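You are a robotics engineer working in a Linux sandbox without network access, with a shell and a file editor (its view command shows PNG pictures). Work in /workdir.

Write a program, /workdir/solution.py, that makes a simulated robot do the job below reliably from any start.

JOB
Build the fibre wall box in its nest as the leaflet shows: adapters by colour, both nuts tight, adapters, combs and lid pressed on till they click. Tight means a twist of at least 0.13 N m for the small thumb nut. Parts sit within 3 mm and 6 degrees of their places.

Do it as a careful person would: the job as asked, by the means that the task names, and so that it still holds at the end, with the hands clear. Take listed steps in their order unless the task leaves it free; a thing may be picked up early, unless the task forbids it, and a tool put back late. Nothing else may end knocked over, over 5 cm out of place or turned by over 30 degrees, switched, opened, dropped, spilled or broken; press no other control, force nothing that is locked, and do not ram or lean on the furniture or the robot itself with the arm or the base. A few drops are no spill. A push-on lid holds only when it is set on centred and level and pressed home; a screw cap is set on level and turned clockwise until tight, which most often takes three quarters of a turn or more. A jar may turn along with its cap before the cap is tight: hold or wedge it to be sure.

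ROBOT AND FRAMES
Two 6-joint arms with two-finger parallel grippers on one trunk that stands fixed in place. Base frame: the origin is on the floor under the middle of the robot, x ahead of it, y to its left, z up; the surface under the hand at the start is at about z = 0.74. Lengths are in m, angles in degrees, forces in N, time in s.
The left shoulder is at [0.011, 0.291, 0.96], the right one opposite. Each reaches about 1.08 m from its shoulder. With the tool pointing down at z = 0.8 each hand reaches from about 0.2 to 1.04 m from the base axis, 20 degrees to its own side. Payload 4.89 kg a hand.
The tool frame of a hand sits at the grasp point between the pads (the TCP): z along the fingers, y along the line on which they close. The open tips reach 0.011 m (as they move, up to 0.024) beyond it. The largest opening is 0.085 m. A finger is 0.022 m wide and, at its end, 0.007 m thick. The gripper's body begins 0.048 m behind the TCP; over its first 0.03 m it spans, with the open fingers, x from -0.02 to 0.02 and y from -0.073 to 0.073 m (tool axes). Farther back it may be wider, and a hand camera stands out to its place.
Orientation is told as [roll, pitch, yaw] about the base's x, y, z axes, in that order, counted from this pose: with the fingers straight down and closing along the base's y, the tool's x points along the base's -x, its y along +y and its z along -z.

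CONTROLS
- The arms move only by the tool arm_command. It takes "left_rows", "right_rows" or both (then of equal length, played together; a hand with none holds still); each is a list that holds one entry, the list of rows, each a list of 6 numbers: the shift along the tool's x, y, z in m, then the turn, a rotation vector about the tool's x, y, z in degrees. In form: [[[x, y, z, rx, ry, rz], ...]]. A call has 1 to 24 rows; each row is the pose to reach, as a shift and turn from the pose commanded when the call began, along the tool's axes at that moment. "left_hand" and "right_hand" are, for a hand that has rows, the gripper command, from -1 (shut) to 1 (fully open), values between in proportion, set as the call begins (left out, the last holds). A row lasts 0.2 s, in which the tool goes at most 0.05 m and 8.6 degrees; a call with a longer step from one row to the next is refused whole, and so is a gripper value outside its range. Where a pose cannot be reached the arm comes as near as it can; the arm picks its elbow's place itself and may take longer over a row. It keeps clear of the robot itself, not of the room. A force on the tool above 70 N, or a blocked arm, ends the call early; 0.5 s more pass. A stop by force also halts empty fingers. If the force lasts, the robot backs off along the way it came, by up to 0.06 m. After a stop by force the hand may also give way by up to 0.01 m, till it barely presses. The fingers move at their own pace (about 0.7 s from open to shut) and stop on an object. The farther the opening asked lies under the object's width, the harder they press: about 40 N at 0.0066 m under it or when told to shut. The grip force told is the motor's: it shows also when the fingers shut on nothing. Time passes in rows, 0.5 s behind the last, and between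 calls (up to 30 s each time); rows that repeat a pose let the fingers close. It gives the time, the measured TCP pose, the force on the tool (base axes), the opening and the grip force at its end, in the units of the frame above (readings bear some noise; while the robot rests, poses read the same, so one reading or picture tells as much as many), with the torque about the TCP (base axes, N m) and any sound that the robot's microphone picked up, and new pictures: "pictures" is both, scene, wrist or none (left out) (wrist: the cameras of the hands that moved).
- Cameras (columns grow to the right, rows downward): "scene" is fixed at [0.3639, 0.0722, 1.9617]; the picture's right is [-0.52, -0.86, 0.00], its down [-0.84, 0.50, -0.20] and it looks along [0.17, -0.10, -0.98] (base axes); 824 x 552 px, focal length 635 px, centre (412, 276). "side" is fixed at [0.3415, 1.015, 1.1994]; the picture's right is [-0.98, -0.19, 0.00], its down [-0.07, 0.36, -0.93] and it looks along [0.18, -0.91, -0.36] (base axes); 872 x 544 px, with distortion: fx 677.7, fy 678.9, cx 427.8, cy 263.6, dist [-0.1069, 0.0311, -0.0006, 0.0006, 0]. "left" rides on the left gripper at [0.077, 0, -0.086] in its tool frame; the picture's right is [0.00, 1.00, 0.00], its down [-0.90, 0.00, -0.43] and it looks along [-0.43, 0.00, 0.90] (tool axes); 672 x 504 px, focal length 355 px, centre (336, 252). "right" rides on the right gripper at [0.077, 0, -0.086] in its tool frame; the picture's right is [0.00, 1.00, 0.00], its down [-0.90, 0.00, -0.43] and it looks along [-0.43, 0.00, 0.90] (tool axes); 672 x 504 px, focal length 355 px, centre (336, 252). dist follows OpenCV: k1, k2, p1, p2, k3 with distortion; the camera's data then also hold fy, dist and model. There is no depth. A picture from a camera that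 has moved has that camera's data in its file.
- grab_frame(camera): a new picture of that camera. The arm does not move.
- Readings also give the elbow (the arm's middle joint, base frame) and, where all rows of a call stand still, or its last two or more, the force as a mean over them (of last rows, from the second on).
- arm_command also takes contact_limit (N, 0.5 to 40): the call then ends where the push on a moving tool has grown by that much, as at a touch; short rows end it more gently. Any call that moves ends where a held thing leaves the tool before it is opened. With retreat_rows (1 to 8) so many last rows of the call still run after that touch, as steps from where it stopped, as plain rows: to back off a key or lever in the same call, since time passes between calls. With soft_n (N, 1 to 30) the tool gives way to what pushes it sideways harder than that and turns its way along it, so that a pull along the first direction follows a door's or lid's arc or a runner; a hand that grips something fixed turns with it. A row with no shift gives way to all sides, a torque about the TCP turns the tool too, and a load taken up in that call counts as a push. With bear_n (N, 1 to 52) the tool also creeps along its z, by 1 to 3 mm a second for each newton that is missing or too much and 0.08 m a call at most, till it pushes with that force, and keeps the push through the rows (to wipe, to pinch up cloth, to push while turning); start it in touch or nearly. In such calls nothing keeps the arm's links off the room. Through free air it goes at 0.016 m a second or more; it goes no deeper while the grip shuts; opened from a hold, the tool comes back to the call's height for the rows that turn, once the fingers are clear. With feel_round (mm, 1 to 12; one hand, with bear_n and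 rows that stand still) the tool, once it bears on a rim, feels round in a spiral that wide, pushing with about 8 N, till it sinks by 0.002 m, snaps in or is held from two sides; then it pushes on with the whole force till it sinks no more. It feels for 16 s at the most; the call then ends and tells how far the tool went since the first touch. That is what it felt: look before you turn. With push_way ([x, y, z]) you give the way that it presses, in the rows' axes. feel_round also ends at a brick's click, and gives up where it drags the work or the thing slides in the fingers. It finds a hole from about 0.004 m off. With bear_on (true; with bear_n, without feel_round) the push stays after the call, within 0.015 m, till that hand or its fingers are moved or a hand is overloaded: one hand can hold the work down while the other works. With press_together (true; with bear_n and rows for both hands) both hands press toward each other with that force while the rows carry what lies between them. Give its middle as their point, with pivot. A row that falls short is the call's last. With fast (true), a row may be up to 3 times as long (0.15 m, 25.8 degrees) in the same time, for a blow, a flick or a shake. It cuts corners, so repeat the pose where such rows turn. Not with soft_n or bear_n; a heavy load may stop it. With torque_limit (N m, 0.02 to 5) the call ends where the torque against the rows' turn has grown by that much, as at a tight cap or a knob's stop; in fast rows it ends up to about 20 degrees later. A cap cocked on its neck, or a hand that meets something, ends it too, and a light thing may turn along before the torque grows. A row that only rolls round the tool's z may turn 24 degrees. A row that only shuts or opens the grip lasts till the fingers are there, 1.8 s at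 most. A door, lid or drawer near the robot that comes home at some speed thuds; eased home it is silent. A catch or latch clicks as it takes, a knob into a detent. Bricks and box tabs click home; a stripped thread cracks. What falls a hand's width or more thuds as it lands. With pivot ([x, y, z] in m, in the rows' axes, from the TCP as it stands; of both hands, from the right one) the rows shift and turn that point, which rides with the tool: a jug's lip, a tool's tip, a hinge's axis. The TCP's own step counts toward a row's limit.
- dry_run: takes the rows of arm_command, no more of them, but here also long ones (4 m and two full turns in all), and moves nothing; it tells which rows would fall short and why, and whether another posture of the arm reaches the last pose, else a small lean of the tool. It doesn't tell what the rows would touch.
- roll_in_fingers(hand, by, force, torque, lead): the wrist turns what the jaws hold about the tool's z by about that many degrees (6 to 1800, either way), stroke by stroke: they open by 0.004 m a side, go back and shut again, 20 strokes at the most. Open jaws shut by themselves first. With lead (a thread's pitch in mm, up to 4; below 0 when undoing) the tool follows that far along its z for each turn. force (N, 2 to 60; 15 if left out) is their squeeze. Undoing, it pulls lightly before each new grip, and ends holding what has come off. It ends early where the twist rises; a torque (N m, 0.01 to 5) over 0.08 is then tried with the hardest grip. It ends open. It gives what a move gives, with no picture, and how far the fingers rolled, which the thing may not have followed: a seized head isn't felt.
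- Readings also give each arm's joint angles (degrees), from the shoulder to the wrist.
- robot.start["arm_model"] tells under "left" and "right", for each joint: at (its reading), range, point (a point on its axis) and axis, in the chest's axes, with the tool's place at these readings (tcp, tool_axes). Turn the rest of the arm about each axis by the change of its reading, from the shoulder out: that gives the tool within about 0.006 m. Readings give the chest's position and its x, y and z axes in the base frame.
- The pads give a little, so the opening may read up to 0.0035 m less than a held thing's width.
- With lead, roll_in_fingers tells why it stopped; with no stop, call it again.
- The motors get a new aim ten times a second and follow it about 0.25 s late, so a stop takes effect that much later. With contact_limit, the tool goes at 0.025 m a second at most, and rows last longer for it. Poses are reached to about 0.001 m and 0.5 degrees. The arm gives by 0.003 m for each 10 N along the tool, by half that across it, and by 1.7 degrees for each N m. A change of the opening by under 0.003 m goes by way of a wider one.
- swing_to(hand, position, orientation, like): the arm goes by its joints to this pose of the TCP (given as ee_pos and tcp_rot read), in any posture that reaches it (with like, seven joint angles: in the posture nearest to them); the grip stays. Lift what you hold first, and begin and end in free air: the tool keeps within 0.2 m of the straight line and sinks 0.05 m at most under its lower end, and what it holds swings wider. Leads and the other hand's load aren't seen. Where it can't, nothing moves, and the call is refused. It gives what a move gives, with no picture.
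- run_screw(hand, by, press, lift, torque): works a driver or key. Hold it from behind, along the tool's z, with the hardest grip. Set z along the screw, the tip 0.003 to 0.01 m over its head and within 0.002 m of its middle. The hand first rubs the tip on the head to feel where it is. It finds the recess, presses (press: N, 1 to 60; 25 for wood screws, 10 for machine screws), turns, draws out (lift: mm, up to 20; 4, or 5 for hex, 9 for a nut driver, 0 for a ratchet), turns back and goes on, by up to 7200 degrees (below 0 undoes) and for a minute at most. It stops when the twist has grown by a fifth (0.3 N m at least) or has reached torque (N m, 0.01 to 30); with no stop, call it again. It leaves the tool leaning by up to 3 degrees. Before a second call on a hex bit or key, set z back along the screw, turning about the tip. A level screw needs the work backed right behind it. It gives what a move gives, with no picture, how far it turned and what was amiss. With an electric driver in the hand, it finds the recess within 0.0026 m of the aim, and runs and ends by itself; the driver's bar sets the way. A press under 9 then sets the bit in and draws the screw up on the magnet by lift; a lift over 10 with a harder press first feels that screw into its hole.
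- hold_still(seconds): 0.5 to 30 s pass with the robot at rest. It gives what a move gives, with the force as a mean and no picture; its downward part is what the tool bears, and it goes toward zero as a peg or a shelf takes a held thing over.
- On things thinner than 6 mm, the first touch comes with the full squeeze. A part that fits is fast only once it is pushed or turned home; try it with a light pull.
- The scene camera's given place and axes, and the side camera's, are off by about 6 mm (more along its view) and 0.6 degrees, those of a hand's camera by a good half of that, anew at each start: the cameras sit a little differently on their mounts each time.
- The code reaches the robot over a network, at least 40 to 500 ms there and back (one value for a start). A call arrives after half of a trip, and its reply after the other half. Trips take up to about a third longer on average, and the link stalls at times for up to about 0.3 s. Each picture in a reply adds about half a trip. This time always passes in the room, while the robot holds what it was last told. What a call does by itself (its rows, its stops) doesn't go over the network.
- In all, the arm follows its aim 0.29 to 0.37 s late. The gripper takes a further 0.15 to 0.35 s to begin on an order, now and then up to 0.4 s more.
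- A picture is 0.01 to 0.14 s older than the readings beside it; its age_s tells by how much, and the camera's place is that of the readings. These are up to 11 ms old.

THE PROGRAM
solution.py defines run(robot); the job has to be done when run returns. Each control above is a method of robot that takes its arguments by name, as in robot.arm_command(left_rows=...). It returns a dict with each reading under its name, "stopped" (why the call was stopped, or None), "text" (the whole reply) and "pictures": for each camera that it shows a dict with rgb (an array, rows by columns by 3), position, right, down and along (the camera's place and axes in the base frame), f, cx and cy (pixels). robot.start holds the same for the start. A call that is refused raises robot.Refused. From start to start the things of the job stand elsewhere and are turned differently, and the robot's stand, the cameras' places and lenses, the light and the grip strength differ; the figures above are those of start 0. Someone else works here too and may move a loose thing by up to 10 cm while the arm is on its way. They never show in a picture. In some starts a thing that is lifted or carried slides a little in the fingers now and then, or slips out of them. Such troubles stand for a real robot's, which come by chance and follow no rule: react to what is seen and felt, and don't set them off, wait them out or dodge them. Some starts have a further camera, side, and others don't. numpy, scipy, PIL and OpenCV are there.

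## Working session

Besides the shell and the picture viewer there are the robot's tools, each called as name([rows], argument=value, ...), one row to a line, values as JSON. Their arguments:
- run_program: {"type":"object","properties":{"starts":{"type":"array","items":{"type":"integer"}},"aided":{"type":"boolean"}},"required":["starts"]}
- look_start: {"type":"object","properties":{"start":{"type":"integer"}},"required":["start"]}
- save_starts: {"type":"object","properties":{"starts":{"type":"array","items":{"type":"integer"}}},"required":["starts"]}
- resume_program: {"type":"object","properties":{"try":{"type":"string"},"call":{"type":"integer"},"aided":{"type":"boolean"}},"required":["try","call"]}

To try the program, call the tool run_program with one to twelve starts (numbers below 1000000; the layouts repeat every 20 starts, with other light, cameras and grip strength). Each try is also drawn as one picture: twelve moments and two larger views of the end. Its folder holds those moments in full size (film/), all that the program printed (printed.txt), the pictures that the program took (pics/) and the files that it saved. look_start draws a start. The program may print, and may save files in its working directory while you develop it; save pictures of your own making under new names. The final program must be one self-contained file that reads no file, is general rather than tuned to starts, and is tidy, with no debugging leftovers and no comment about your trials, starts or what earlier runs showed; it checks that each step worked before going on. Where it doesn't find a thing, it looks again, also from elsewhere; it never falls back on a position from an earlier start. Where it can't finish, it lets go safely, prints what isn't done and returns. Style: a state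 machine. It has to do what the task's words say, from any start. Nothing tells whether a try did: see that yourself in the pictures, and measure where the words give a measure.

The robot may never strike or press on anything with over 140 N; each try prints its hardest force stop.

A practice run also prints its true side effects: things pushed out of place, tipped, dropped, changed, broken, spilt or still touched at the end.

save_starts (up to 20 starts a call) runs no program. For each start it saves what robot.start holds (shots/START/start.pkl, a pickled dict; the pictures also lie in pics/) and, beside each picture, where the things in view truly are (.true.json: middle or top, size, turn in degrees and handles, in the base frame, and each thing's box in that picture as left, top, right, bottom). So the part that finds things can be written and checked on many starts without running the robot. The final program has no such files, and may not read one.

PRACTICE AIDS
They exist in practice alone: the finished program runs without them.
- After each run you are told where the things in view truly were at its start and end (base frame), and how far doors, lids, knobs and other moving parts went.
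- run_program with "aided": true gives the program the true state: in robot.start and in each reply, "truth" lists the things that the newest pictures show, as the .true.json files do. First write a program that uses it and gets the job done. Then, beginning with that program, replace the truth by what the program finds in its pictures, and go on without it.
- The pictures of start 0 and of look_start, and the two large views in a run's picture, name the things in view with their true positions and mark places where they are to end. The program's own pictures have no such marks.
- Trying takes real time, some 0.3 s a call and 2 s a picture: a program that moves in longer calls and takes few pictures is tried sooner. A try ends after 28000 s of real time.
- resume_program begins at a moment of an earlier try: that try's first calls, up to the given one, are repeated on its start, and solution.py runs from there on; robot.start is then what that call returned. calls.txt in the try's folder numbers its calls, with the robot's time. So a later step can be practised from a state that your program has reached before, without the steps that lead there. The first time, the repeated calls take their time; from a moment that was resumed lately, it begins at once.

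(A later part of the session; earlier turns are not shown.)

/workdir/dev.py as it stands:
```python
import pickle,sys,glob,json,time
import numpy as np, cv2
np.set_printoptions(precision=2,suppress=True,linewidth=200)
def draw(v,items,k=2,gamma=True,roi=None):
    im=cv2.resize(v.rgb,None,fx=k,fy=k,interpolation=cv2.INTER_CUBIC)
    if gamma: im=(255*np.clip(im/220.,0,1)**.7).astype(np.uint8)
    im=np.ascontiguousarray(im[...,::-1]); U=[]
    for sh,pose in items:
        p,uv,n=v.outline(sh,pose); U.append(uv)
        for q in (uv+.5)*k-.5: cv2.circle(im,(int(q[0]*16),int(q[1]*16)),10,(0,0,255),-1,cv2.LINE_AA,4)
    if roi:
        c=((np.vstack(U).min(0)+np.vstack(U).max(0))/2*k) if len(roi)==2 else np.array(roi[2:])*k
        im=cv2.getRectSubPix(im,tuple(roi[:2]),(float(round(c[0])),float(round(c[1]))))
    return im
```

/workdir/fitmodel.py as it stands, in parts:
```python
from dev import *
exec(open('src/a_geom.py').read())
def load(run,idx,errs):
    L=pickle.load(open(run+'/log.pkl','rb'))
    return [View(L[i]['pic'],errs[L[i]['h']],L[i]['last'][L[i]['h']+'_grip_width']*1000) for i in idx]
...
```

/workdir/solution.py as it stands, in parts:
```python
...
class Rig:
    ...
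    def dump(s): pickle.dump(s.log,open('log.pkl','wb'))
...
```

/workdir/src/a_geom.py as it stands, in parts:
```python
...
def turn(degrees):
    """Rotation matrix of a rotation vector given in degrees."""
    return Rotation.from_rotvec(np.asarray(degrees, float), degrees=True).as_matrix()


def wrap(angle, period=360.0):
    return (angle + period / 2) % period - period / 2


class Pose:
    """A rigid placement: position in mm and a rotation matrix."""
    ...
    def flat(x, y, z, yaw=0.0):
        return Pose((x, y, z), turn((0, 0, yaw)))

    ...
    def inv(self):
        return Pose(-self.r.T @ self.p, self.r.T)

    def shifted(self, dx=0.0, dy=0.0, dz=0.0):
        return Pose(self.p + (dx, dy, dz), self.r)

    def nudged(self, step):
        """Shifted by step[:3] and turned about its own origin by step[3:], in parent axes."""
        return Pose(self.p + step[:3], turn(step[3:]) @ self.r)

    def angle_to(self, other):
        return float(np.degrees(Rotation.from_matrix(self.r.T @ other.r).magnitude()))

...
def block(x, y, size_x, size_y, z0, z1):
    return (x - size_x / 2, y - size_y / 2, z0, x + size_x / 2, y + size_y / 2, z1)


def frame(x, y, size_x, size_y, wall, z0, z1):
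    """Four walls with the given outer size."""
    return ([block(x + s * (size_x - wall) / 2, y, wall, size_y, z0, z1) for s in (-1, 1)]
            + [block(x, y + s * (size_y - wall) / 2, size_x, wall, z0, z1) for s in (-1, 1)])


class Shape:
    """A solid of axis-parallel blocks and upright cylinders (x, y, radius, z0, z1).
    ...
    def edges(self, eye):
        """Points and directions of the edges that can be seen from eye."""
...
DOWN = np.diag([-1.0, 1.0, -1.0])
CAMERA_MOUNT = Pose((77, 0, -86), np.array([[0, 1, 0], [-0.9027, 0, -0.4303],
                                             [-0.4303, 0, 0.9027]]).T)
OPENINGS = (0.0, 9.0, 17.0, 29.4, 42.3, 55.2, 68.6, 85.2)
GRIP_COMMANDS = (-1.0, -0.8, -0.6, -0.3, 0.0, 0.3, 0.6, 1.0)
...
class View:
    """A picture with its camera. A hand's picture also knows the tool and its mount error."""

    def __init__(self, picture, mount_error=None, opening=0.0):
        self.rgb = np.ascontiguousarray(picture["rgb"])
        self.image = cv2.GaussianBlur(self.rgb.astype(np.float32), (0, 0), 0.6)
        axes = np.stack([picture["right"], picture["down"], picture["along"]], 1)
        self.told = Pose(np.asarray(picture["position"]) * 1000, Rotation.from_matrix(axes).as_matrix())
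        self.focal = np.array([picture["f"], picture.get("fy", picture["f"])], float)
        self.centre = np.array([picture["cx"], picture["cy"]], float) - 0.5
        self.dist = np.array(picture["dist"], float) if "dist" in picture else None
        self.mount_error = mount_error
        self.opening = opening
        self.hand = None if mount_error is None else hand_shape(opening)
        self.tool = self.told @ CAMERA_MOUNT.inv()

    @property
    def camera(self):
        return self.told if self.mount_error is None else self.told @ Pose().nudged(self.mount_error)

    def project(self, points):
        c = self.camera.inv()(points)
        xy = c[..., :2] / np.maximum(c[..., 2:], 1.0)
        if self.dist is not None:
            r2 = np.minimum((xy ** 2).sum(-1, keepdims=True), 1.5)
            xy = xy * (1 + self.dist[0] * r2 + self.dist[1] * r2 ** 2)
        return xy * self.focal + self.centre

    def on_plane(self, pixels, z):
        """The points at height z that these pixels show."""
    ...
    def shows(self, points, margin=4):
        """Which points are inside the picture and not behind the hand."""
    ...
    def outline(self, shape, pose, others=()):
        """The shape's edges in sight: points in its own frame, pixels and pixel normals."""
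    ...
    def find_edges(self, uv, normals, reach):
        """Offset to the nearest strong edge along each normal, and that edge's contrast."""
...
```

View /workdir/v/a.png

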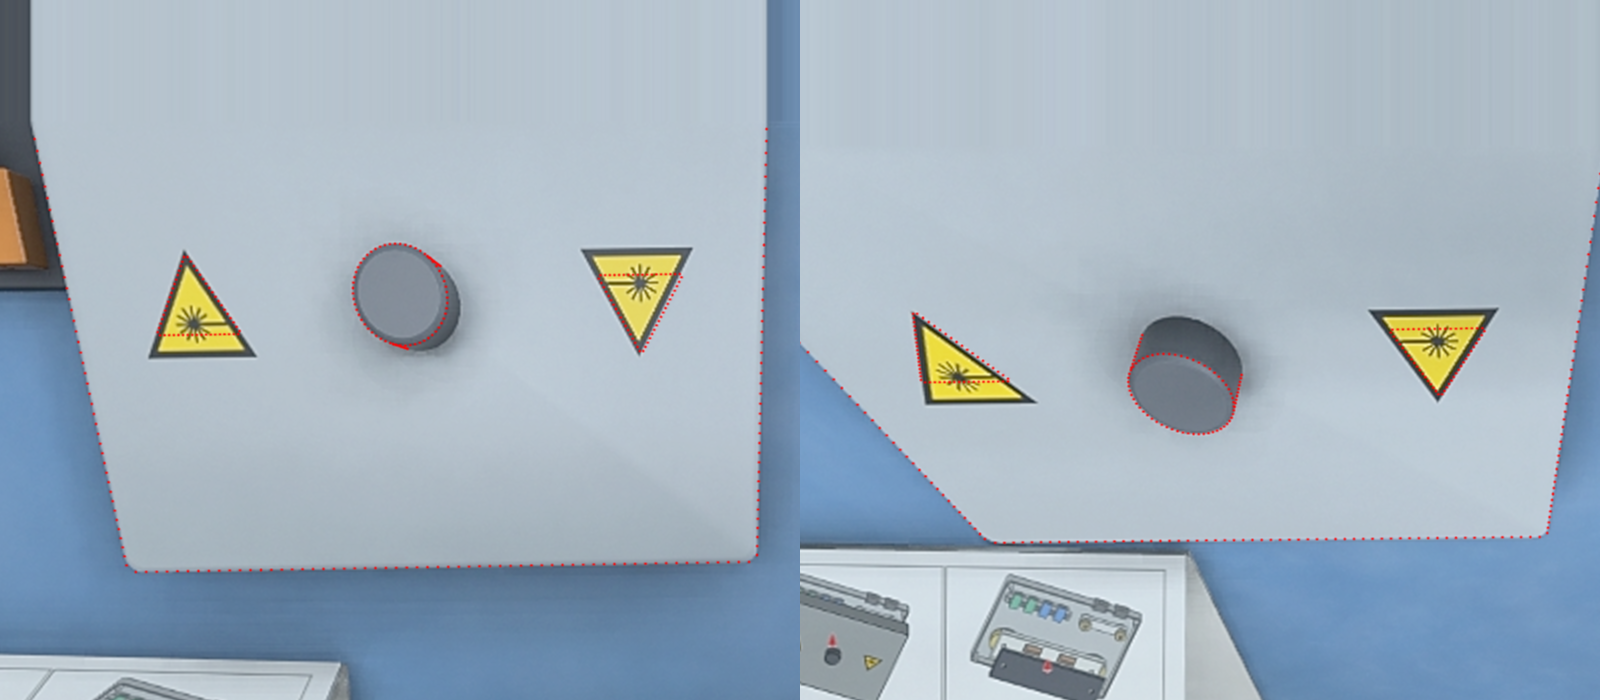

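```bash
cd /workdir
python3 - <<'E'
s=open('src/a_geom.py').read()
s=s.replace('''CAMERA_MOUNT = Pose((77, 0, -86), np.array([[0, 1, 0], [-0.9027, 0, -0.4303],
                                             [-0.4303, 0, 0.9027]]).T)
''','')
s=s.replace('def __init__(self, picture, mount_error=None, opening=0.0):','def __init__(self, picture, mount_error=None, opening=0.0, tool=None):')
s=s.replace("        self.tool = self.told @ CAMERA_MOUNT.inv()\n","        self.tool = tool\n")
open('src/a_geom.py','w').write(s)
E
cat > src/b_model.py <<'E'


# ---------------------------------------------------------------- the box and its parts

NOMINAL_BENCH_Z = 740.0
CORNERS = [(sx, sy) for sx in (-1, 1) for sy in (-1, 1)]
NEST_MARKS = np.array([(85.9 * sx, 110.9 * sy, 14.0) for sx, sy in CORNERS])


def box_shape():
    """The nest with the empty box: origin on the bench, slots towards -x, studs towards +y."""
    blocks = [block(0, 0, 205.7, 255.7, 0, 5.6), block(0, 0, 169.9, 219.8, 5.6, 10),
              block(83.45, 0, 3, 210, 10, 23.3), block(-50, -48, 15.8, 96, 10, 15.8)]
    blocks += [block(0, s * 108.4, 160, 3, 10, 23.3) for s in (-1, 1)]
    blocks += [block(-83.45, (a + b) / 2, 3, b - a, 10, 23.3)
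               for a, b in ((-105, 34), (50, 68), (84, 105))]
    for sx, sy in CORNERS:
        blocks += [block(sx * 91.1, sy * 108.05, 11.5, 27.5, 5.6, 15.6),
                   block(sx * 83.1, sy * 116.05, 27.5, 11.5, 5.6, 15.6)]
    cylinders = []
    for y in (-72, 72):
        cylinders += [(36, y, 5, 10, 24.7), (36, y, 3, 10, 45)]
    for y in (30, 88):
        cylinders += [(-50, y, 5.9, 10, 16), (-50, y, 2.5, 10, 33.6)]
    return Shape(blocks, cylinders)


BOX = box_shape()
BOX_FITTINGS = Shape([block(sx * 77, sy * 101.5, 10, 10, 10, 33) for sx, sy in CORNERS]
                     + [block(-50, -24 * i, 11, 10, 16, 25) for i in range(5)]
                     + frame(36, 0, 24.6, 84.6, 1.5, 10, 13.3),
                     [(36, y, 3, 45, 50) for y in (-72, 72)])

# Every part has its origin under its middle and is gripped along its own y axis.
SHAPES = {
    "grommet": Shape([block(0, s * 4.4, 22, 4.15, 0, 14) for s in (-1, 1)]
                     + [block(0, 0, 15, 10, 0, 14)], spacing=0.8),
    "adapter": Shape([block(0, 0, 12.4, 27.4, 0, 9.3), block(0, 0, 21.9, 2.9, 0, 9.3)], spacing=0.8),
    "bar": Shape([block(0, 0, 73.8, 15.6, 0, 7.9)], rings=[(s * 29, 0, 3.3, 7.9) for s in (-1, 1)]),
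    "nut": Shape(cylinders=[(0, 0, 8.75, 1.8, 10.8), (0, 0, 7, 0, 12)], rings=[(0, 0, 3.2, 12)],
                 spacing=0.8),
    "splitter": Shape([block(0, 0, 79.6, 19.7, 0, 13)]),
    "spool": Shape(cylinders=[(0, 0, 21.95, 0, 1.8), (0, 0, 21.95, 12, 13.7), (0, 0, 18, 0, 13.7)],
                   rings=[(0, 0, 5.4, 13.7)]),
    "cassette": Shape([block(0, 0, 170.2, 56, 0, 2.6)] + frame(0, 0, 170.2, 56, 1.9, 0, 8.7),
                      rings=[(s * 72, 0, 3.5, 2.6) for s in (-1, 1)]),
    "comb": Shape([block(0, 0, 29.8, 23.7, 0, 6.8)]
                  + [block(4.66 * i, 0, 1.85, 23.7, 0, 10.8) for i in range(-3, 4)], spacing=1.2),
    "cover": Shape([block(0, 0, 170.2, 55.8, 0, 8.6)], rings=[(s * 72, 0, 3.5, 8.6) for s in (-1, 1)]),
    "lid": Shape([block(0, 0, 169.7, 220, 0, 30.1)], [(0, 0, 13.9, 30, 47)]),
}
E
cat > src/d_arm.py <<'E'


# ---------------------------------------------------------------- the arms

ARM_REACH = 806.0
ROLL_LIMIT = 165.0


def tool_pose(position, yaw, lean=(0.0, 0.0)):
    """The tool pointing down at this yaw, then leant by a rotation vector about base x and y."""
    return Pose(position, turn((lean[0], lean[1], 0)) @ turn((0, 0, yaw)) @ DOWN)


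def lean_of(tool):
    axis = np.cross((0, 0, -1), tool.r[:, 2])[:2]
    size = np.linalg.norm(axis)
    return axis * np.degrees(np.arcsin(min(size, 1.0))) / max(size, 1e-9)


class Arm:
    """One arm with its gripper and camera. Poses are in mm, in the base frame."""

    def __init__(self, robot, name):
        self.robot, self.name = robot, name
        self.side = 1 if name == "left" else -1
        self.foot = (np.array(robot.start["arm_model"][name]["point"][0])
                     + robot.start["chest position"]) * 1000
        self.mount_error = np.zeros(6)
        self.box = None
        self.read(robot.start)
        self.aim = self.tool

    def read(self, reply):
        self.reply = reply
        angles = reply[self.name + "_tcp_rot"]
        self.tool = Pose(np.array(reply[self.name + "_ee_pos"]) * 1000,
                         Rotation.from_euler("xyz", angles, degrees=True).as_matrix() @ DOWN)
        self.opening = reply[self.name + "_grip_width"] * 1000
        self.squeeze = reply[self.name + "_grip_force"]
        self.force = np.array(reply.get(self.name + "_mean force", reply[self.name + "_wrist_force"]))

    def posture(self, tool):
        """Heading of the arm's plane, the forearm's end and the wrist's roll for a tool pose."""
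        wrist = tool.p - 242 * tool.r[:, 2] - self.foot
        offset = -134.0 * self.side
        heading = np.arctan2(wrist[1], wrist[0]) - np.arcsin(offset / max(np.hypot(*wrist[:2]), 135))
        across = np.array([-np.sin(heading), np.cos(heading), 0])
        outward = np.cross(tool.r[:, 2], across)
        outward /= np.linalg.norm(outward)
        forearm_end = self.foot + wrist - 100 * outward - offset * across
        back = -tool.r[:, 0]
        roll = np.arctan2(-np.cross(outward, back) @ tool.r[:, 2], outward @ back)
        return np.degrees(heading), forearm_end, np.degrees(roll)

    def reaches(self, tool, wall_y):
        """Whether the pose is within reach and keeps the forearm off the wall."""
        _, forearm_end, roll = self.posture(tool)
        return (250 < np.linalg.norm(forearm_end - self.foot) < ARM_REACH
                and abs(roll) < ROLL_LIMIT and forearm_end[1] > wall_y + 72)

    def coordinates(self, tool):
        """Position, unwrapped yaw and lean: the coordinates in which the tool moves straight."""
        lean = lean_of(tool)
        yaw = Pose(r=turn((-lean[0], -lean[1], 0)) @ tool.r).yaw
        heading = self.posture(tool)[0]
        return np.r_[tool.p, heading + wrap(yaw - heading), lean]

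    def line(self, start, end, step=45.0):
        """The poses of the rows that lead from start to end."""
        a, b = self.coordinates(start), self.coordinates(end)
        d = b - a
        turns = np.linalg.norm(d[3:]) / 7.5
        count = int(np.ceil(max(np.linalg.norm(d[:3]) / step, turns, 1e-3)))
        rows = [a + d * (i + 1) / count for i in range(count)]
        return [tool_pose(c[:3], c[3], c[4:]) for c in rows]

    def send(self, poses, opening=None, **options):
        """One arm_command through these poses. Returns why it stopped, or None."""
        back = self.aim.inv()
        rows = []
        for pose in poses:
            step = back @ pose
            rows.append([float(v) for v in
                         np.r_[step.p / 1000, Rotation.from_matrix(step.r).as_rotvec(degrees=True)]])
        options[self.name + "_rows"] = [rows]
        if opening is not None:
            options[self.name + "_hand"] = float(np.interp(opening, OPENINGS, GRIP_COMMANDS))
        self.read(self.robot.arm_command(**options))
        self.aim = poses[-1]
        if self.reply["stopped"] or "bear_n" in options:
            self.aim = self.tool
        return self.reply["stopped"]

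    def follow(self, poses, opening=None, picture=False):
        """Goes through free air along these poses; with picture, returns the view from the last."""
        poses = list(poses) + [poses[-1]] * (2 if picture else 0)
        for i in range(0, len(poses), 22):
            last = picture and i + 22 >= len(poses)
            stopped = self.send(poses[i:i + 22], opening, pictures="wrist" if last else "none")
            if stopped:
                raise Interrupted(stopped)
        return self.view() if picture else None

    def move(self, *targets, opening=None, picture=False, step=45.0):
        poses, start = [], self.aim
        for target in targets:
            poses += self.line(start, target, step)
            start = target
        return self.follow(poses, opening, picture)

    def view(self):
        return View(self.reply["pictures"][self.name], self.mount_error, self.opening, self.tool)


class Interrupted(Exception):
    """A move through free air was stopped."""
E
cat > src/c_vision.py <<'E'


# ---------------------------------------------------------------- seeing

FLAT_AXES = np.eye(6)[[0, 1, 5]]
ROUND_AXES = np.eye(6)[[0, 1]]
MOUNT_SPREAD = np.array([4, 4, 6, 0.5, 0.5, 0.5])


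def pixel_jacobian(view, pose, points, axes, with_mount):
    """Pixel motion of the points for each free axis of the pose and of the camera's mount."""
    h = 0.02
    world = pose(points)
    base = view.project(world)
    columns = [view.project(pose.nudged(h * axis)(points)) - base for axis in axes]
    for i in range(6 if with_mount else 0):
        view.mount_error[i] += h
        columns.append(view.project(world) - base)
        view.mount_error[i] -= h
    return np.stack(columns, -1) / h


def robust_step(jacobian, misses, weights, scale, stiffness, pull):
    """Least squares that gives little weight to misses much larger than scale."""
    step = np.zeros(jacobian.shape[1])
    for _ in range(5):
        w = weights / (1 + ((misses - jacobian @ step) / scale) ** 2)
        step = np.linalg.solve(jacobian.T @ (jacobian * w[:, None]) + np.diag(stiffness),
                               jacobian.T @ (w * misses) + stiffness * pull)
    return step


def fit_edges(views, shape, pose, axes, reaches, others=(), with_mount=False):
    """Moves the pose along the axes until the shape's edges lie on the pictures' edges.

    Returns the pose and the share of the edge points that have a picture's edge under them.
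    """
    support = 0.0
    for reach in reaches:
        jacobian, misses, contrast = [], [], []
        for view in views:
            points, uv, normals = view.outline(shape, pose, others)
            if len(points) >= 8:
                found = view.find_edges(uv, normals, reach)
                motion = pixel_jacobian(view, pose, points, axes, with_mount)
                jacobian.append(np.einsum("nck,nc->nk", motion, normals))
                misses.append(found[0])
                contrast.append(found[1])
        if not jacobian:
            return pose, 0.0
        jacobian, misses, contrast = map(np.concatenate, (jacobian, misses, contrast))
        count = jacobian.shape[1]
        step = robust_step(jacobian, misses, np.clip((contrast - 0.025) / 0.1, 0, 1),
                           max(reach / 3, 0.6), np.full(count, 0.2), np.zeros(count))
        pose = pose.nudged(step[:len(axes)] @ axes)
        if with_mount:
            views[0].mount_error += step[len(axes):]
        support = float(np.mean((contrast > 0.05) & (abs(misses - jacobian @ step) < 1.0)))
    return pose, support


def orange_spots(view, z):
    """Middle pixel and bench position of each orange patch of a nest corner's size."""
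    red, green, blue = np.moveaxis(view.image + 4, 2, 0)
    mask = ((red > 1.3 * green) & (red > 1.7 * blue) & (red > 40)).astype(np.uint8)
    mask = cv2.morphologyEx(mask, cv2.MORPH_CLOSE, np.ones((3, 3)))
    _, _, stats, middles = cv2.connectedComponentsWithStats(mask)
    spots = []
    for area, middle in zip(stats[1:, 4], middles[1:]):
        here, right, below = view.on_plane(middle + np.array([(0, 0), (1, 0), (0, 1)]), z)
        if 150 < area * np.linalg.norm(np.cross(right - here, below - here)) < 1400:
            spots.append((middle, here))
    return spots


def find_nest(views):
    """Rough pose of the nest from its orange corners, or None. Its slots may be on either side."""
    z = NOMINAL_BENCH_Z
    spots = np.array([at for view in views for _, at in orange_spots(view, z + 14)]).reshape(-1, 3)
    best, best_cost = None, 42.0
    for a in spots:
        for b in spots:
            d = b - a
            if abs(np.hypot(d[0], d[1]) - 2 * np.hypot(*NEST_MARKS[0, :2])) > 20:
                continue
            for mark in NEST_MARKS[2:]:
                yaw = np.degrees(np.arctan2(d[1], d[0]) - np.arctan2(mark[1], mark[0]))
                pose = Pose.flat(*(a + b)[:2] / 2, z, wrap(yaw, 180))
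                gaps = np.linalg.norm(pose(NEST_MARKS)[:, None] - spots, axis=2).min(1)
                cost = np.minimum(gaps, 25).sum()
                if cost < best_cost:
                    best, best_cost = pose, cost
    return best


def calibrate(views, box):
    """Fits one hand camera's mount error together with the box's pose. Returns pose, support."""
    mount_error = views[0].mount_error
    spots = [orange_spots(view, box.p[2] + 14) for view in views]
    margin = np.array([(dx, dy, 0) for dx in (-15, 15) for dy in (-15, 15)])
    for _ in range(4):
        jacobian, misses = [np.zeros((0, 9))], [np.zeros(0)]
        for view, seen in zip(views, spots):
            for mark in NEST_MARKS:
                near = [uv for uv, at in seen if np.linalg.norm(at - box(mark)) < 25]
                if len(near) == 1 and view.shows(box(mark + margin)).all():
                    jacobian.append(pixel_jacobian(view, box, mark[None], FLAT_AXES, True)[0])
                    misses.append(near[0] - view.project(box(mark)))
        misses = np.concatenate(misses)
        step = robust_step(np.vstack(jacobian), misses, np.ones(len(misses)), 8.0,
                           np.r_[[0.01] * 3, 6 / MOUNT_SPREAD ** 2], np.r_[[0] * 3, -mount_error])
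        box = box.nudged(step[:3] @ FLAT_AXES)
        mount_error += step[3:]
    ways = [fit_edges(views, BOX, way, FLAT_AXES, (3,), [(BOX_FITTINGS, way)])[1]
            for way in (box, box @ Pose.flat(0, 0, 0, 180))]
    box = box @ Pose.flat(0, 0, 0, 180 * int(np.argmax(ways)))
    box, _ = fit_edges(views, BOX, box, FLAT_AXES, (7, 5, 4, 3), [(BOX_FITTINGS, box)], True)
    return fit_edges(views, BOX, box, np.eye(6)[[0, 1, 2, 5]], (3, 2, 2, 1.5, 1.5, 1.5),
                     [(BOX_FITTINGS, box)], True)
E
cat > ex/e3.py <<'E'

import pickle
LOG=[]
def rec(tag,arm,v):
    LOG.append(dict(tag=tag,h=arm.name,pic=arm.reply['pictures'][arm.name],tool=(v.tool.p,v.tool.r),opening=v.opening)); return v
def run(robot):
    np.set_printoptions(precision=2,suppress=True)
    arms=[Arm(robot,'left'),Arm(robot,'right')]; views=[]
    park={a.name:tool_pose((440,430 if a.side>0 else -350,1020),0) for a in arms}
    for a in arms:
        y=280*a.side
        for x,pitch in ((780,-18),(690,0),(470,0)):
            views.append(rec('survey',a,a.move(tool_pose((x,y,1020),0,(0,pitch)),picture=True)))
        a.move(park[a.name])
    box=find_nest(views); print(box.p,box.yaw)
    for a in arms:
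        vs=[]
        for x,y,z,yaw,lean in ((-10,0,150,0,(0,0)),(-30,0,110,0,(0,-25)),(-20,-30,85,-90,(0,0)),(-20,30,85,90,(0,0)),(-20,0,110,90*a.side,(-22*a.side,0))):
            T=tool_pose(box((x,y,z)),yaw+box.yaw,lean)
            vs.append(rec('cal',a,a.move(T,picture=True)))
            print(a.reaches(T,-570),a.tool.p-T.p,round(a.tool.angle_to(T),2),end='; ')
        b,sup=calibrate(vs,box); print('\n',a.name,b.p,round(b.yaw,2),round(sup,2),a.mount_error)
        a.move(a.aim.shifted(dz=60),park[a.name])
    pickle.dump(LOG,open('log.pkl','wb'))
E
cat src/a_geom.py src/b_model.py src/c_vision.py src/d_arm.py ex/e3.py > solution.py; python3 -c "
exec(open('solution.py').read())
import pickle
class R: start=pickle.load(open('shots/0/start.pkl','rb'))
for n in ('left','right'):
    a=Arm(R,n); print(a.posture(a.tool),a.posture(tool_pose(a.tool.p,60)),a.coordinates(tool_pose(a.tool.p,160,(10,-20))))
"
```

```text
(np.float64(-20.89902953731087), array([ 507.67971992,  249.05642681, 1321.8       ]), np.float64(20.89902953731087)) (np.float64(-20.89902953731087), array([ 507.67971992,  249.05642681, 1321.8       ]), np.float64(80.89902953731085)) [ 553.3   88.2 1079.8 -200.    10.   -20. ]
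(np.float64(-6.228346111173756), array([ 420.6524405 , -459.35993496, 1297.        ]), np.float64(6.228346111173757)) (np.float64(-6.228346111173756), array([ 420.6524405 , -459.35993496, 1297.        ]), np.float64(66.22834611117375)) [ 534.6 -337.  1055.   160.    10.   -20. ]
```

run_program(starts=[2,5,13,8])

```text
start 2: the program ran to its end; ended at 71 s after 23 calls; force stops 0; side effects: none; picture: runs/004_start2/film.png
truly, at the start (base frame, m): cable grommet middle [0.631, 0.106, 0.747], turned 109.0 degrees; cable grommet middle [0.925, -0.466, 0.747], turned 19.0 degrees; fibre spool middle [0.805, -0.353, 0.747], turned 1.0 degrees; fibre spool middle [0.701, -0.152, 0.747], turned -77.0 degrees; splitter module middle [0.799, -0.473, 0.746], turned -20.0 degrees; cable clamp bar middle [0.686, 0.267, 0.744], turned -136.0 degrees; white splice cassette middle [1.049, -0.29, 0.744], turned 161.0 degrees; cassette cover middle [0.954, 0.013, 0.744], turned -102.0 degrees; blue adapter middle [0.92, -0.122, 0.745], turned 41.0 degrees; blue adapter middle [0.814, -0.285, 0.745], turned 131.0 degrees; green adapter middle [0.634, -0.21, 0.745], turned 118.0 degrees; green adapter middle [0.865, -0.175, 0.745], turned -96.0 degrees; small thumb nut middle [0.668, 0.377, 0.746], turned -108.0 degrees; small thumb nut middle [0.582, 0.341, 0.746], turned -130.0 degrees; splice comb middle [0.525, -0.148, 0.745], turned 143.0 degrees; splice comb middle [0.521, -0.251, 0.745], turned -109.0 degrees
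truly, at the end (base frame, m): cable grommet middle [0.631, 0.106, 0.747], turned 109.0 degrees; cable grommet middle [0.925, -0.466, 0.747], turned 19.0 degrees; fibre spool middle [0.805, -0.353, 0.747], turned 1.0 degrees; fibre spool middle [0.701, -0.152, 0.747], turned -77.0 degrees; splitter module middle [0.799, -0.473, 0.746], turned -20.0 degrees; cable clamp bar middle [0.686, 0.267, 0.744], turned -136.0 degrees; white splice cassette middle [1.049, -0.29, 0.744], turned 161.0 degrees; cassette cover middle [0.954, 0.013, 0.744], turned -102.0 degrees; blue adapter middle [0.92, -0.122, 0.745], turned 41.0 degrees; blue adapter middle [0.814, -0.285, 0.745], turned 131.0 degrees; green adapter middle [0.634, -0.21, 0.745], turned 118.0 degrees; green adapter middle [0.865, -0.175, 0.745], turned -96.0 degrees; small thumb nut middle [0.668, 0.377, 0.746], turned -108.0 degrees; small thumb nut middle [0.582, 0.341, 0.746], turned -130.0 degrees; splice comb middle [0.525, -0.148, 0.745], turned 143.0 degrees; splice comb middle [0.521, -0.251, 0.745], turned -109.0 degrees
[799.3   49.77 740.  ] -0.10464106668682405
True [-2.8  -1.69  1.5 ] 0.1; True [ 0.   -0.73  0.9 ] 0.13; True [-0.24  0.09 -0.2 ] 0.25; True [ 0.45 -0.01  0.2 ] 0.2; True [ 0.1  -0.21  0.3 ] 0.26; 
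 left [797.11  45.29 739.8 ] 0.04 0.86 [-2.7  -3.01 -2.    0.15  0.09  0.11]
True [ 0.2   0.71 -2.5 ] 0.1; True [ 0.5   0.77 -0.1 ] 0.1; True [ 0.96  0.59 -0.6 ] 0.18; True [ 0.45  0.79 -0.6 ] 0.14; True [-0.2  -0.01 -0.1 ] 0.11; 
 right [796.72  44.85 740.13] 0.1 0.93 [ 2.28  1.13 -0.61 -0.22 -0.17  0.05]

start 5: the program ran to its end; ended at 67 s after 23 calls; force stops 0; side effects: none; picture: runs/004_start5/film.png
truly, at the start (base frame, m): cable grommet middle [0.737, -0.174, 0.747], turned -38.0 degrees; cable grommet middle [0.965, -0.444, 0.747], turned -43.0 degrees; fibre spool middle [0.779, -0.42, 0.747], turned 138.0 degrees; fibre spool middle [0.938, -0.083, 0.747], turned -164.0 degrees; splitter module middle [0.676, -0.425, 0.746], turned -62.0 degrees; cable clamp bar middle [0.675, 0.39, 0.744], turned 112.0 degrees; white splice cassette middle [0.936, -0.303, 0.744], turned 49.0 degrees; cassette cover middle [0.96, 0.049, 0.744], turned -66.0 degrees; blue adapter middle [0.807, -0.188, 0.745], turned -145.0 degrees; blue adapter middle [0.748, -0.298, 0.745], turned -83.0 degrees; green adapter middle [0.63, -0.29, 0.745], turned -175.0 degrees; green adapter middle [0.866, -0.163, 0.745], turned -58.0 degrees; small thumb nut middle [0.508, 0.215, 0.746], turned 134.0 degrees; small thumb nut middle [0.658, 0.249, 0.746], turned 121.0 degrees; splice comb middle [0.651, -0.236, 0.745], turned -151.0 degrees; splice comb middle [0.617, -0.36, 0.745], turned 3.0 degrees
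truly, at the end (base frame, m): cable grommet middle [0.737, -0.174, 0.747], turned -38.0 degrees; cable grommet middle [0.965, -0.444, 0.747], turned -43.0 degrees; fibre spool middle [0.779, -0.42, 0.747], turned 138.0 degrees; fibre spool middle [0.938, -0.083, 0.747], turned -164.0 degrees; splitter module middle [0.676, -0.425, 0.746], turned -62.0 degrees; cable clamp bar middle [0.675, 0.39, 0.744], turned 112.0 degrees; white splice cassette middle [0.936, -0.303, 0.744], turned 49.0 degrees; cassette cover middle [0.96, 0.049, 0.744], turned -66.0 degrees; blue adapter middle [0.807, -0.188, 0.745], turned -145.0 degrees; blue adapter middle [0.748, -0.298, 0.745], turned -83.0 degrees; green adapter middle [0.63, -0.29, 0.745], turned -175.0 degrees; green adapter middle [0.866, -0.163, 0.745], turned -58.0 degrees; small thumb nut middle [0.508, 0.215, 0.746], turned 134.0 degrees; small thumb nut middle [0.658, 0.249, 0.746], turned 121.0 degrees; splice comb middle [0.651, -0.236, 0.745], turned -151.0 degrees; splice comb middle [0.617, -0.36, 0.745], turned 3.0 degrees
[794.99  -7.59 740.  ] 0.8692056644031255
True [-1.29 -0.56 -0.9 ] 0.12; True [-0.19 -0.65  0.2 ] 0.25; True [-0.05  0.29 -0.1 ] 0.25; True [-0.44 -0.    0.1 ] 0.2; True [0.01 0.2  0.4 ] 0.19; 
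 left [797.08  -5.66 740.16] -0.08 0.87 [4.64 0.09 1.06 0.05 0.37 0.16]
True [ 0.01 -0.46 -1.  ] 0.28; True [ 0.61 -0.15 -0.8 ] 0.12; True [ 0.45 -0.41  0.7 ] 0.27; True [ 0.36 -0.4   0.1 ] 0.2; True [0.51 0.5  0.2 ] 0.18; 
 right [797.3   -5.17 740.24] -0.23 0.9 [-2.89  2.63 -4.79  0.4  -0.07 -0.04]

start 13: the program ran to its end; ended at 67 s after 23 calls; force stops 0; side effects: none; picture: runs/004_start13/film.png
truly, at the start (base frame, m): cable grommet middle [0.651, -0.29, 0.747], turned 168.0 degrees; cable grommet middle [0.616, -0.321, 0.747], turned 179.0 degrees; fibre spool middle [0.995, -0.275, 0.747], turned -118.0 degrees; fibre spool middle [0.661, -0.141, 0.747], turned 8.0 degrees; splitter module middle [0.767, -0.41, 0.746], turned -156.0 degrees; cable clamp bar middle [0.536, 0.107, 0.744], turned 119.0 degrees; white splice cassette middle [0.869, -0.345, 0.744], turned 92.0 degrees; cassette cover middle [0.899, 0.039, 0.744], turned 95.0 degrees; blue adapter middle [0.819, -0.171, 0.745], turned 150.0 degrees; blue adapter middle [0.769, -0.236, 0.745], turned -106.0 degrees; green adapter middle [0.782, -0.324, 0.745], turned -29.0 degrees; green adapter middle [0.696, -0.198, 0.745], turned -102.0 degrees; small thumb nut middle [0.658, 0.211, 0.746], turned 44.0 degrees; small thumb nut middle [0.647, 0.29, 0.746], turned 172.0 degrees; splice comb middle [0.605, -0.251, 0.745], turned 173.0 degrees; splice comb middle [0.545, -0.251, 0.745], turned 154.0 degrees
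truly, at the end (base frame, m): cable grommet middle [0.651, -0.29, 0.747], turned 168.0 degrees; cable grommet middle [0.616, -0.321, 0.747], turned 179.0 degrees; fibre spool middle [0.995, -0.275, 0.747], turned -118.0 degrees; fibre spool middle [0.661, -0.141, 0.747], turned 8.0 degrees; splitter module middle [0.767, -0.41, 0.746], turned -156.0 degrees; cable clamp bar middle [0.536, 0.107, 0.744], turned 119.0 degrees; white splice cassette middle [0.869, -0.345, 0.744], turned 92.0 degrees; cassette cover middle [0.899, 0.039, 0.744], turned 95.0 degrees; blue adapter middle [0.819, -0.171, 0.745], turned 150.0 degrees; blue adapter middle [0.769, -0.236, 0.745], turned -106.0 degrees; green adapter middle [0.782, -0.324, 0.745], turned -29.0 degrees; green adapter middle [0.696, -0.198, 0.745], turned -102.0 degrees; small thumb nut middle [0.658, 0.211, 0.746], turned 44.0 degrees; small thumb nut middle [0.647, 0.29, 0.746], turned 172.0 degrees; splice comb middle [0.605, -0.251, 0.745], turned 173.0 degrees; splice comb middle [0.545, -0.251, 0.745], turned 154.0 degrees
[746.45  44.26 740.  ] 1.550903195382631
True [-0.95  0.81 -0.2 ] 0.27; True [-0.76  0.05  0.4 ] 0.28; True [-0.77  0.07 -0.1 ] 0.3; True [-0.45 -0.11  0.4 ] 0.18; True [-0.06 -0.12  0.1 ] 0.27; 
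 left [746.82  45.73 740.32] 0.08 0.93 [ 0.99 -0.33  6.17 -0.22 -0.11 -0.11]
True [ 1.35 -0.89 -0.3 ] 0.34; True [0.14 0.45 0.3 ] 0.33; True [-0.27  0.07  0.1 ] 0.33; True [0.25 0.09 0.  ] 0.23; True [ 0.14  0.38 -0.2 ] 0.2; 
 right [747.33  45.14 740.39] 0.01 0.88 [-0.3  -0.78 -3.15  0.09  0.15  0.34]

start 8: the program ran to its end; ended at 67 s after 23 calls; force stops 0; side effects: none; picture: runs/004_start8/film.png
truly, at the start (base frame, m): cable grommet middle [0.856, -0.139, 0.747], turned -135.0 degrees; cable grommet middle [0.511, -0.361, 0.747], turned -154.0 degrees; fibre spool middle [0.793, -0.455, 0.747], turned 111.0 degrees; fibre spool middle [0.485, -0.055, 0.747], turned 10.0 degrees; splitter module middle [0.735, -0.345, 0.746], turned -109.0 degrees; cable clamp bar middle [0.495, 0.361, 0.744], turned 33.0 degrees; white splice cassette middle [0.811, -0.291, 0.744], turned -88.0 degrees; cassette cover middle [0.842, 0.022, 0.744], turned -99.0 degrees; blue adapter middle [0.598, -0.156, 0.745], turned -87.0 degrees; blue adapter middle [0.557, -0.319, 0.745], turned -128.0 degrees; green adapter middle [0.557, -0.373, 0.745], turned -94.0 degrees; green adapter middle [0.704, -0.226, 0.745], turned -35.0 degrees; small thumb nut middle [0.515, 0.284, 0.746], turned 32.0 degrees; small thumb nut middle [0.657, 0.472, 0.746], turned -178.0 degrees; splice comb middle [0.548, -0.252, 0.745], turned 6.0 degrees; splice comb middle [0.616, -0.337, 0.745], turned -171.0 degrees
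truly, at the end (base frame, m): cable grommet middle [0.856, -0.139, 0.747], turned -135.0 degrees; cable grommet middle [0.511, -0.361, 0.747], turned -154.0 degrees; fibre spool middle [0.793, -0.455, 0.747], turned 111.0 degrees; fibre spool middle [0.485, -0.055, 0.747], turned 10.0 degrees; splitter module middle [0.735, -0.345, 0.746], turned -109.0 degrees; cable clamp bar middle [0.495, 0.361, 0.744], turned 33.0 degrees; white splice cassette middle [0.811, -0.291, 0.744], turned -88.0 degrees; cassette cover middle [0.842, 0.022, 0.744], turned -99.0 degrees; blue adapter middle [0.598, -0.156, 0.745], turned -87.0 degrees; blue adapter middle [0.557, -0.319, 0.745], turned -128.0 degrees; green adapter middle [0.557, -0.373, 0.745], turned -94.0 degrees; green adapter middle [0.704, -0.226, 0.745], turned -35.0 degrees; small thumb nut middle [0.515, 0.284, 0.746], turned 32.0 degrees; small thumb nut middle [0.657, 0.472, 0.746], turned -178.0 degrees; splice comb middle [0.548, -0.252, 0.745], turned 6.0 degrees; splice comb middle [0.616, -0.337, 0.745], turned -171.0 degrees
[701.15  -5.18 740.  ] 0.20735851538697148
True [-1.95  1.41 -0.9 ] 0.38; True [-0.85 -0.22 -1.2 ] 0.14; True [-0.16 -0.25 -0.1 ] 0.01; True [-0.44 -0.95 -1.1 ] 0.15; True [-0.15  0.65 -0.9 ] 0.11; 
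 left [697.35  -5.49 740.03] 0.04 0.85 [ 2.68 -2.18 -7.07 -0.24  0.13  0.1 ]
True [-3.95  2.11  1.  ] 0.23; True [-0.45 -0.02  1.6 ] 0.29; True [ 0.64 -0.75 -0.4 ] 0.24; True [ 0.56  0.55 -0.8 ] 0.22; True [ 0.05 -0.65 -0.1 ] 0.3; 
 right [697.11  -5.03 740.39] 0.03 0.86 [ 1.52 -4.77  2.12  0.11 -0.32 -0.07]
```

```bash
cd /workdir; ls runs
```

```text
002_start0
003_start0
004_start13
004_start2
004_start5
004_start8
```

save_starts(starts=[120,121,122,123,124,125,126,127,128,129,130,131,132,133,134,135,136,137,138,139])

```text
shots/120: start.pkl, pics/000_scene.true.json, pics/000_right.true.json, pics/000_left.true.json, pics/000_side.true.json
shots/121: start.pkl, pics/000_scene.true.json, pics/000_right.true.json, pics/000_left.true.json, pics/000_side.true.json
shots/122: start.pkl, pics/000_scene.true.json, pics/000_right.true.json, pics/000_left.true.json, pics/000_side.true.json
shots/123: start.pkl, pics/000_scene.true.json, pics/000_right.true.json, pics/000_left.true.json, pics/000_side.true.json
shots/124: start.pkl, pics/000_scene.true.json, pics/000_right.true.json, pics/000_left.true.json, pics/000_side.true.json
shots/125: start.pkl, pics/000_scene.true.json, pics/000_right.true.json, pics/000_left.true.json, pics/000_side.true.json
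shots/126: start.pkl, pics/000_scene.true.json, pics/000_right.true.json, pics/000_left.true.json, pics/000_side.true.json
shots/127: start.pkl, pics/000_scene.true.json, pics/000_right.true.json, pics/000_left.true.json, pics/000_side.true.json
shots/128: start.pkl, pics/000_scene.true.json, pics/000_right.true.json, pics/000_left.true.json, pics/000_side.true.json
shots/129: start.pkl, pics/000_scene.true.json, pics/000_right.true.json, pics/000_left.true.json, pics/000_side.true.json
shots/130: start.pkl, pics/000_scene.true.json, pics/000_right.true.json, pics/000_left.true.json, pics/000_side.true.json
shots/131: start.pkl, pics/000_scene.true.json, pics/000_right.true.json, pics/000_left.true.json, pics/000_side.true.json
shots/132: start.pkl, pics/000_scene.true.json, pics/000_right.true.json, pics/000_left.true.json, pics/000_side.true.json
shots/133: start.pkl, pics/000_scene.true.json, pics/000_right.true.json, pics/000_left.true.json, pics/000_side.true.json
shots/134: start.pkl, pics/000_scene.true.json, pics/000_right.true.json, pics/000_left.true.json, pics/000_side.true.json
shots/135: start.pkl, pics/000_scene.true.json, pics/000_right.true.json, pics/000_left.true.json, pics/000_side.true.json
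shots/136: start.pkl, pics/000_scene.true.json, pics/000_right.true.json, pics/000_left.true.json, pics/000_side.true.json
shots/137: start.pkl, pics/000_scene.true.json, pics/000_right.true.json, pics/000_left.true.json, pics/000_side.true.json
shots/138: start.pkl, pics/000_scene.true.json, pics/000_right.true.json, pics/000_left.true.json, pics/000_side.true.json
shots/139: start.pkl, pics/000_scene.true.json, pics/000_right.true.json, pics/000_left.true.json, pics/000_side.true.json
```

```bash
cd /workdir
cat > colstat.py <<'E'
from dev import *
import collections
D=collections.defaultdict(list); T=[]
for s in list(range(20))+list(range(120,140)):
    d=pickle.load(open(f'shots/{s}/start.pkl','rb'))
    for h in('left','right'):
        im=cv2.GaussianBlur(d['pictures'][h]['rgb'].astype(np.float32),(0,0),.6)+6
        L=np.log(im); f=np.stack([L.mean(2),L[...,2]-L[...,0],L[...,2]-L[...,1]],-1)
        top=f[:300].reshape(-1,3); m=(top[:,1]>.45)&(top[:,2]>.15); t=np.median(top[m],0); T.append(t)
        k=top[m&(abs(top[:,1]-t[1])<.2)]; 
        for q in (1,99): D['table%d'%q].append(np.percentile(k-t,q,axis=0))
        for th in json.load(open(f'shots/{s}/pics/000_{h}.true.json'))['things']:
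            if 'box' not in th: continue
            l,u,r,b=th['box']
            if b>300 or l<3 or r>668 or u<3: continue
            cx,cy=(l+r)//2,(u+b)//2
            if 'spool' in th['name'] or 'nut' in th['name']: cx+=(r-l)//4
            D[th['name']].append(np.median(f[cy-1:cy+2,cx-1:cx+2].reshape(-1,3),0)-t)
print(np.percentile(T,[0,10,50,90,100],axis=0).T)
for k,v in D.items(): print(k,len(v),*np.percentile(v,[0,5,50,95,100],axis=0).T)
ims=[cv2.resize(cv2.imread(f'shots/{s}/pics/000_{h}.png')[:400],None,fx=.6,fy=.6,interpolation=cv2.INTER_AREA) for s,h in zip((120,121,123,126,127,129,130,132,134,135,137,138,10,13,16,18),['left','right']*8)]
cv2.imwrite('v/a.png',np.vstack([np.hstack(ims[i:i+4]) for i in range(0,16,4)]))
E
python3 colstat.py
```

```text
[[4.41 4.54 4.76 4.92 5.06]
 [0.47 0.51 0.58 0.64 0.7 ]
 [0.18 0.22 0.25 0.29 0.33]]
table1 80 [-0.55 -0.48 -0.34 -0.18 -0.15] [-0.12 -0.08 -0.06 -0.04 -0.02] [-0.05 -0.03 -0.02 -0.02 -0.01]
table99 80 [0.06 0.09 0.14 0.19 0.21] [0.05 0.06 0.07 0.09 0.1 ] [0.02 0.02 0.03 0.04 0.05]
cable grommet 66 [-1.26 -1.03 -0.86 -0.72 -0.62] [-0.51 -0.51 -0.47 -0.43 -0.38] [-0.25 -0.22 -0.2  -0.18 -0.14]
fibre spool 58 [-0.01  0.    0.14  0.27  0.32] [-2.   -1.96 -1.71 -1.49 -1.45] [-1.54 -1.49 -1.26 -1.07 -1.01]
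cable clamp bar 30 [0.44 0.49 0.72 0.82 0.85] [-0.64 -0.61 -0.54 -0.5  -0.48] [-0.29 -0.28 -0.24 -0.21 -0.19]
blue adapter 59 [-0.36 -0.32 -0.13  0.08  0.26] [0.16 0.53 0.95 1.2  1.24] [0.22 0.37 0.45 0.5  0.51]
green adapter 56 [-0.51 -0.45 -0.25  0.05  0.13] [-0.26 -0.21  0.21  0.43  0.44] [-0.65 -0.65 -0.61 -0.5  -0.48]
small thumb nut 70 [-1.   -0.7  -0.04  0.48  0.65] [-2.21 -2.03 -1.57 -0.97 -0.73] [-1.64 -1.45 -1.08 -0.59 -0.43]
splice comb 90 [-1.13 -0.97 -0.42 -0.03  0.09] [-2.61 -2.38 -1.79 -1.43 -1.36] [-1.39 -1.21 -0.8  -0.58 -0.54]
splitter module 14 [0.21 0.27 0.53 0.69 0.71] [-0.56 -0.56 -0.54 -0.52 -0.51] [-0.26 -0.26 -0.26 -0.24 -0.23]
```

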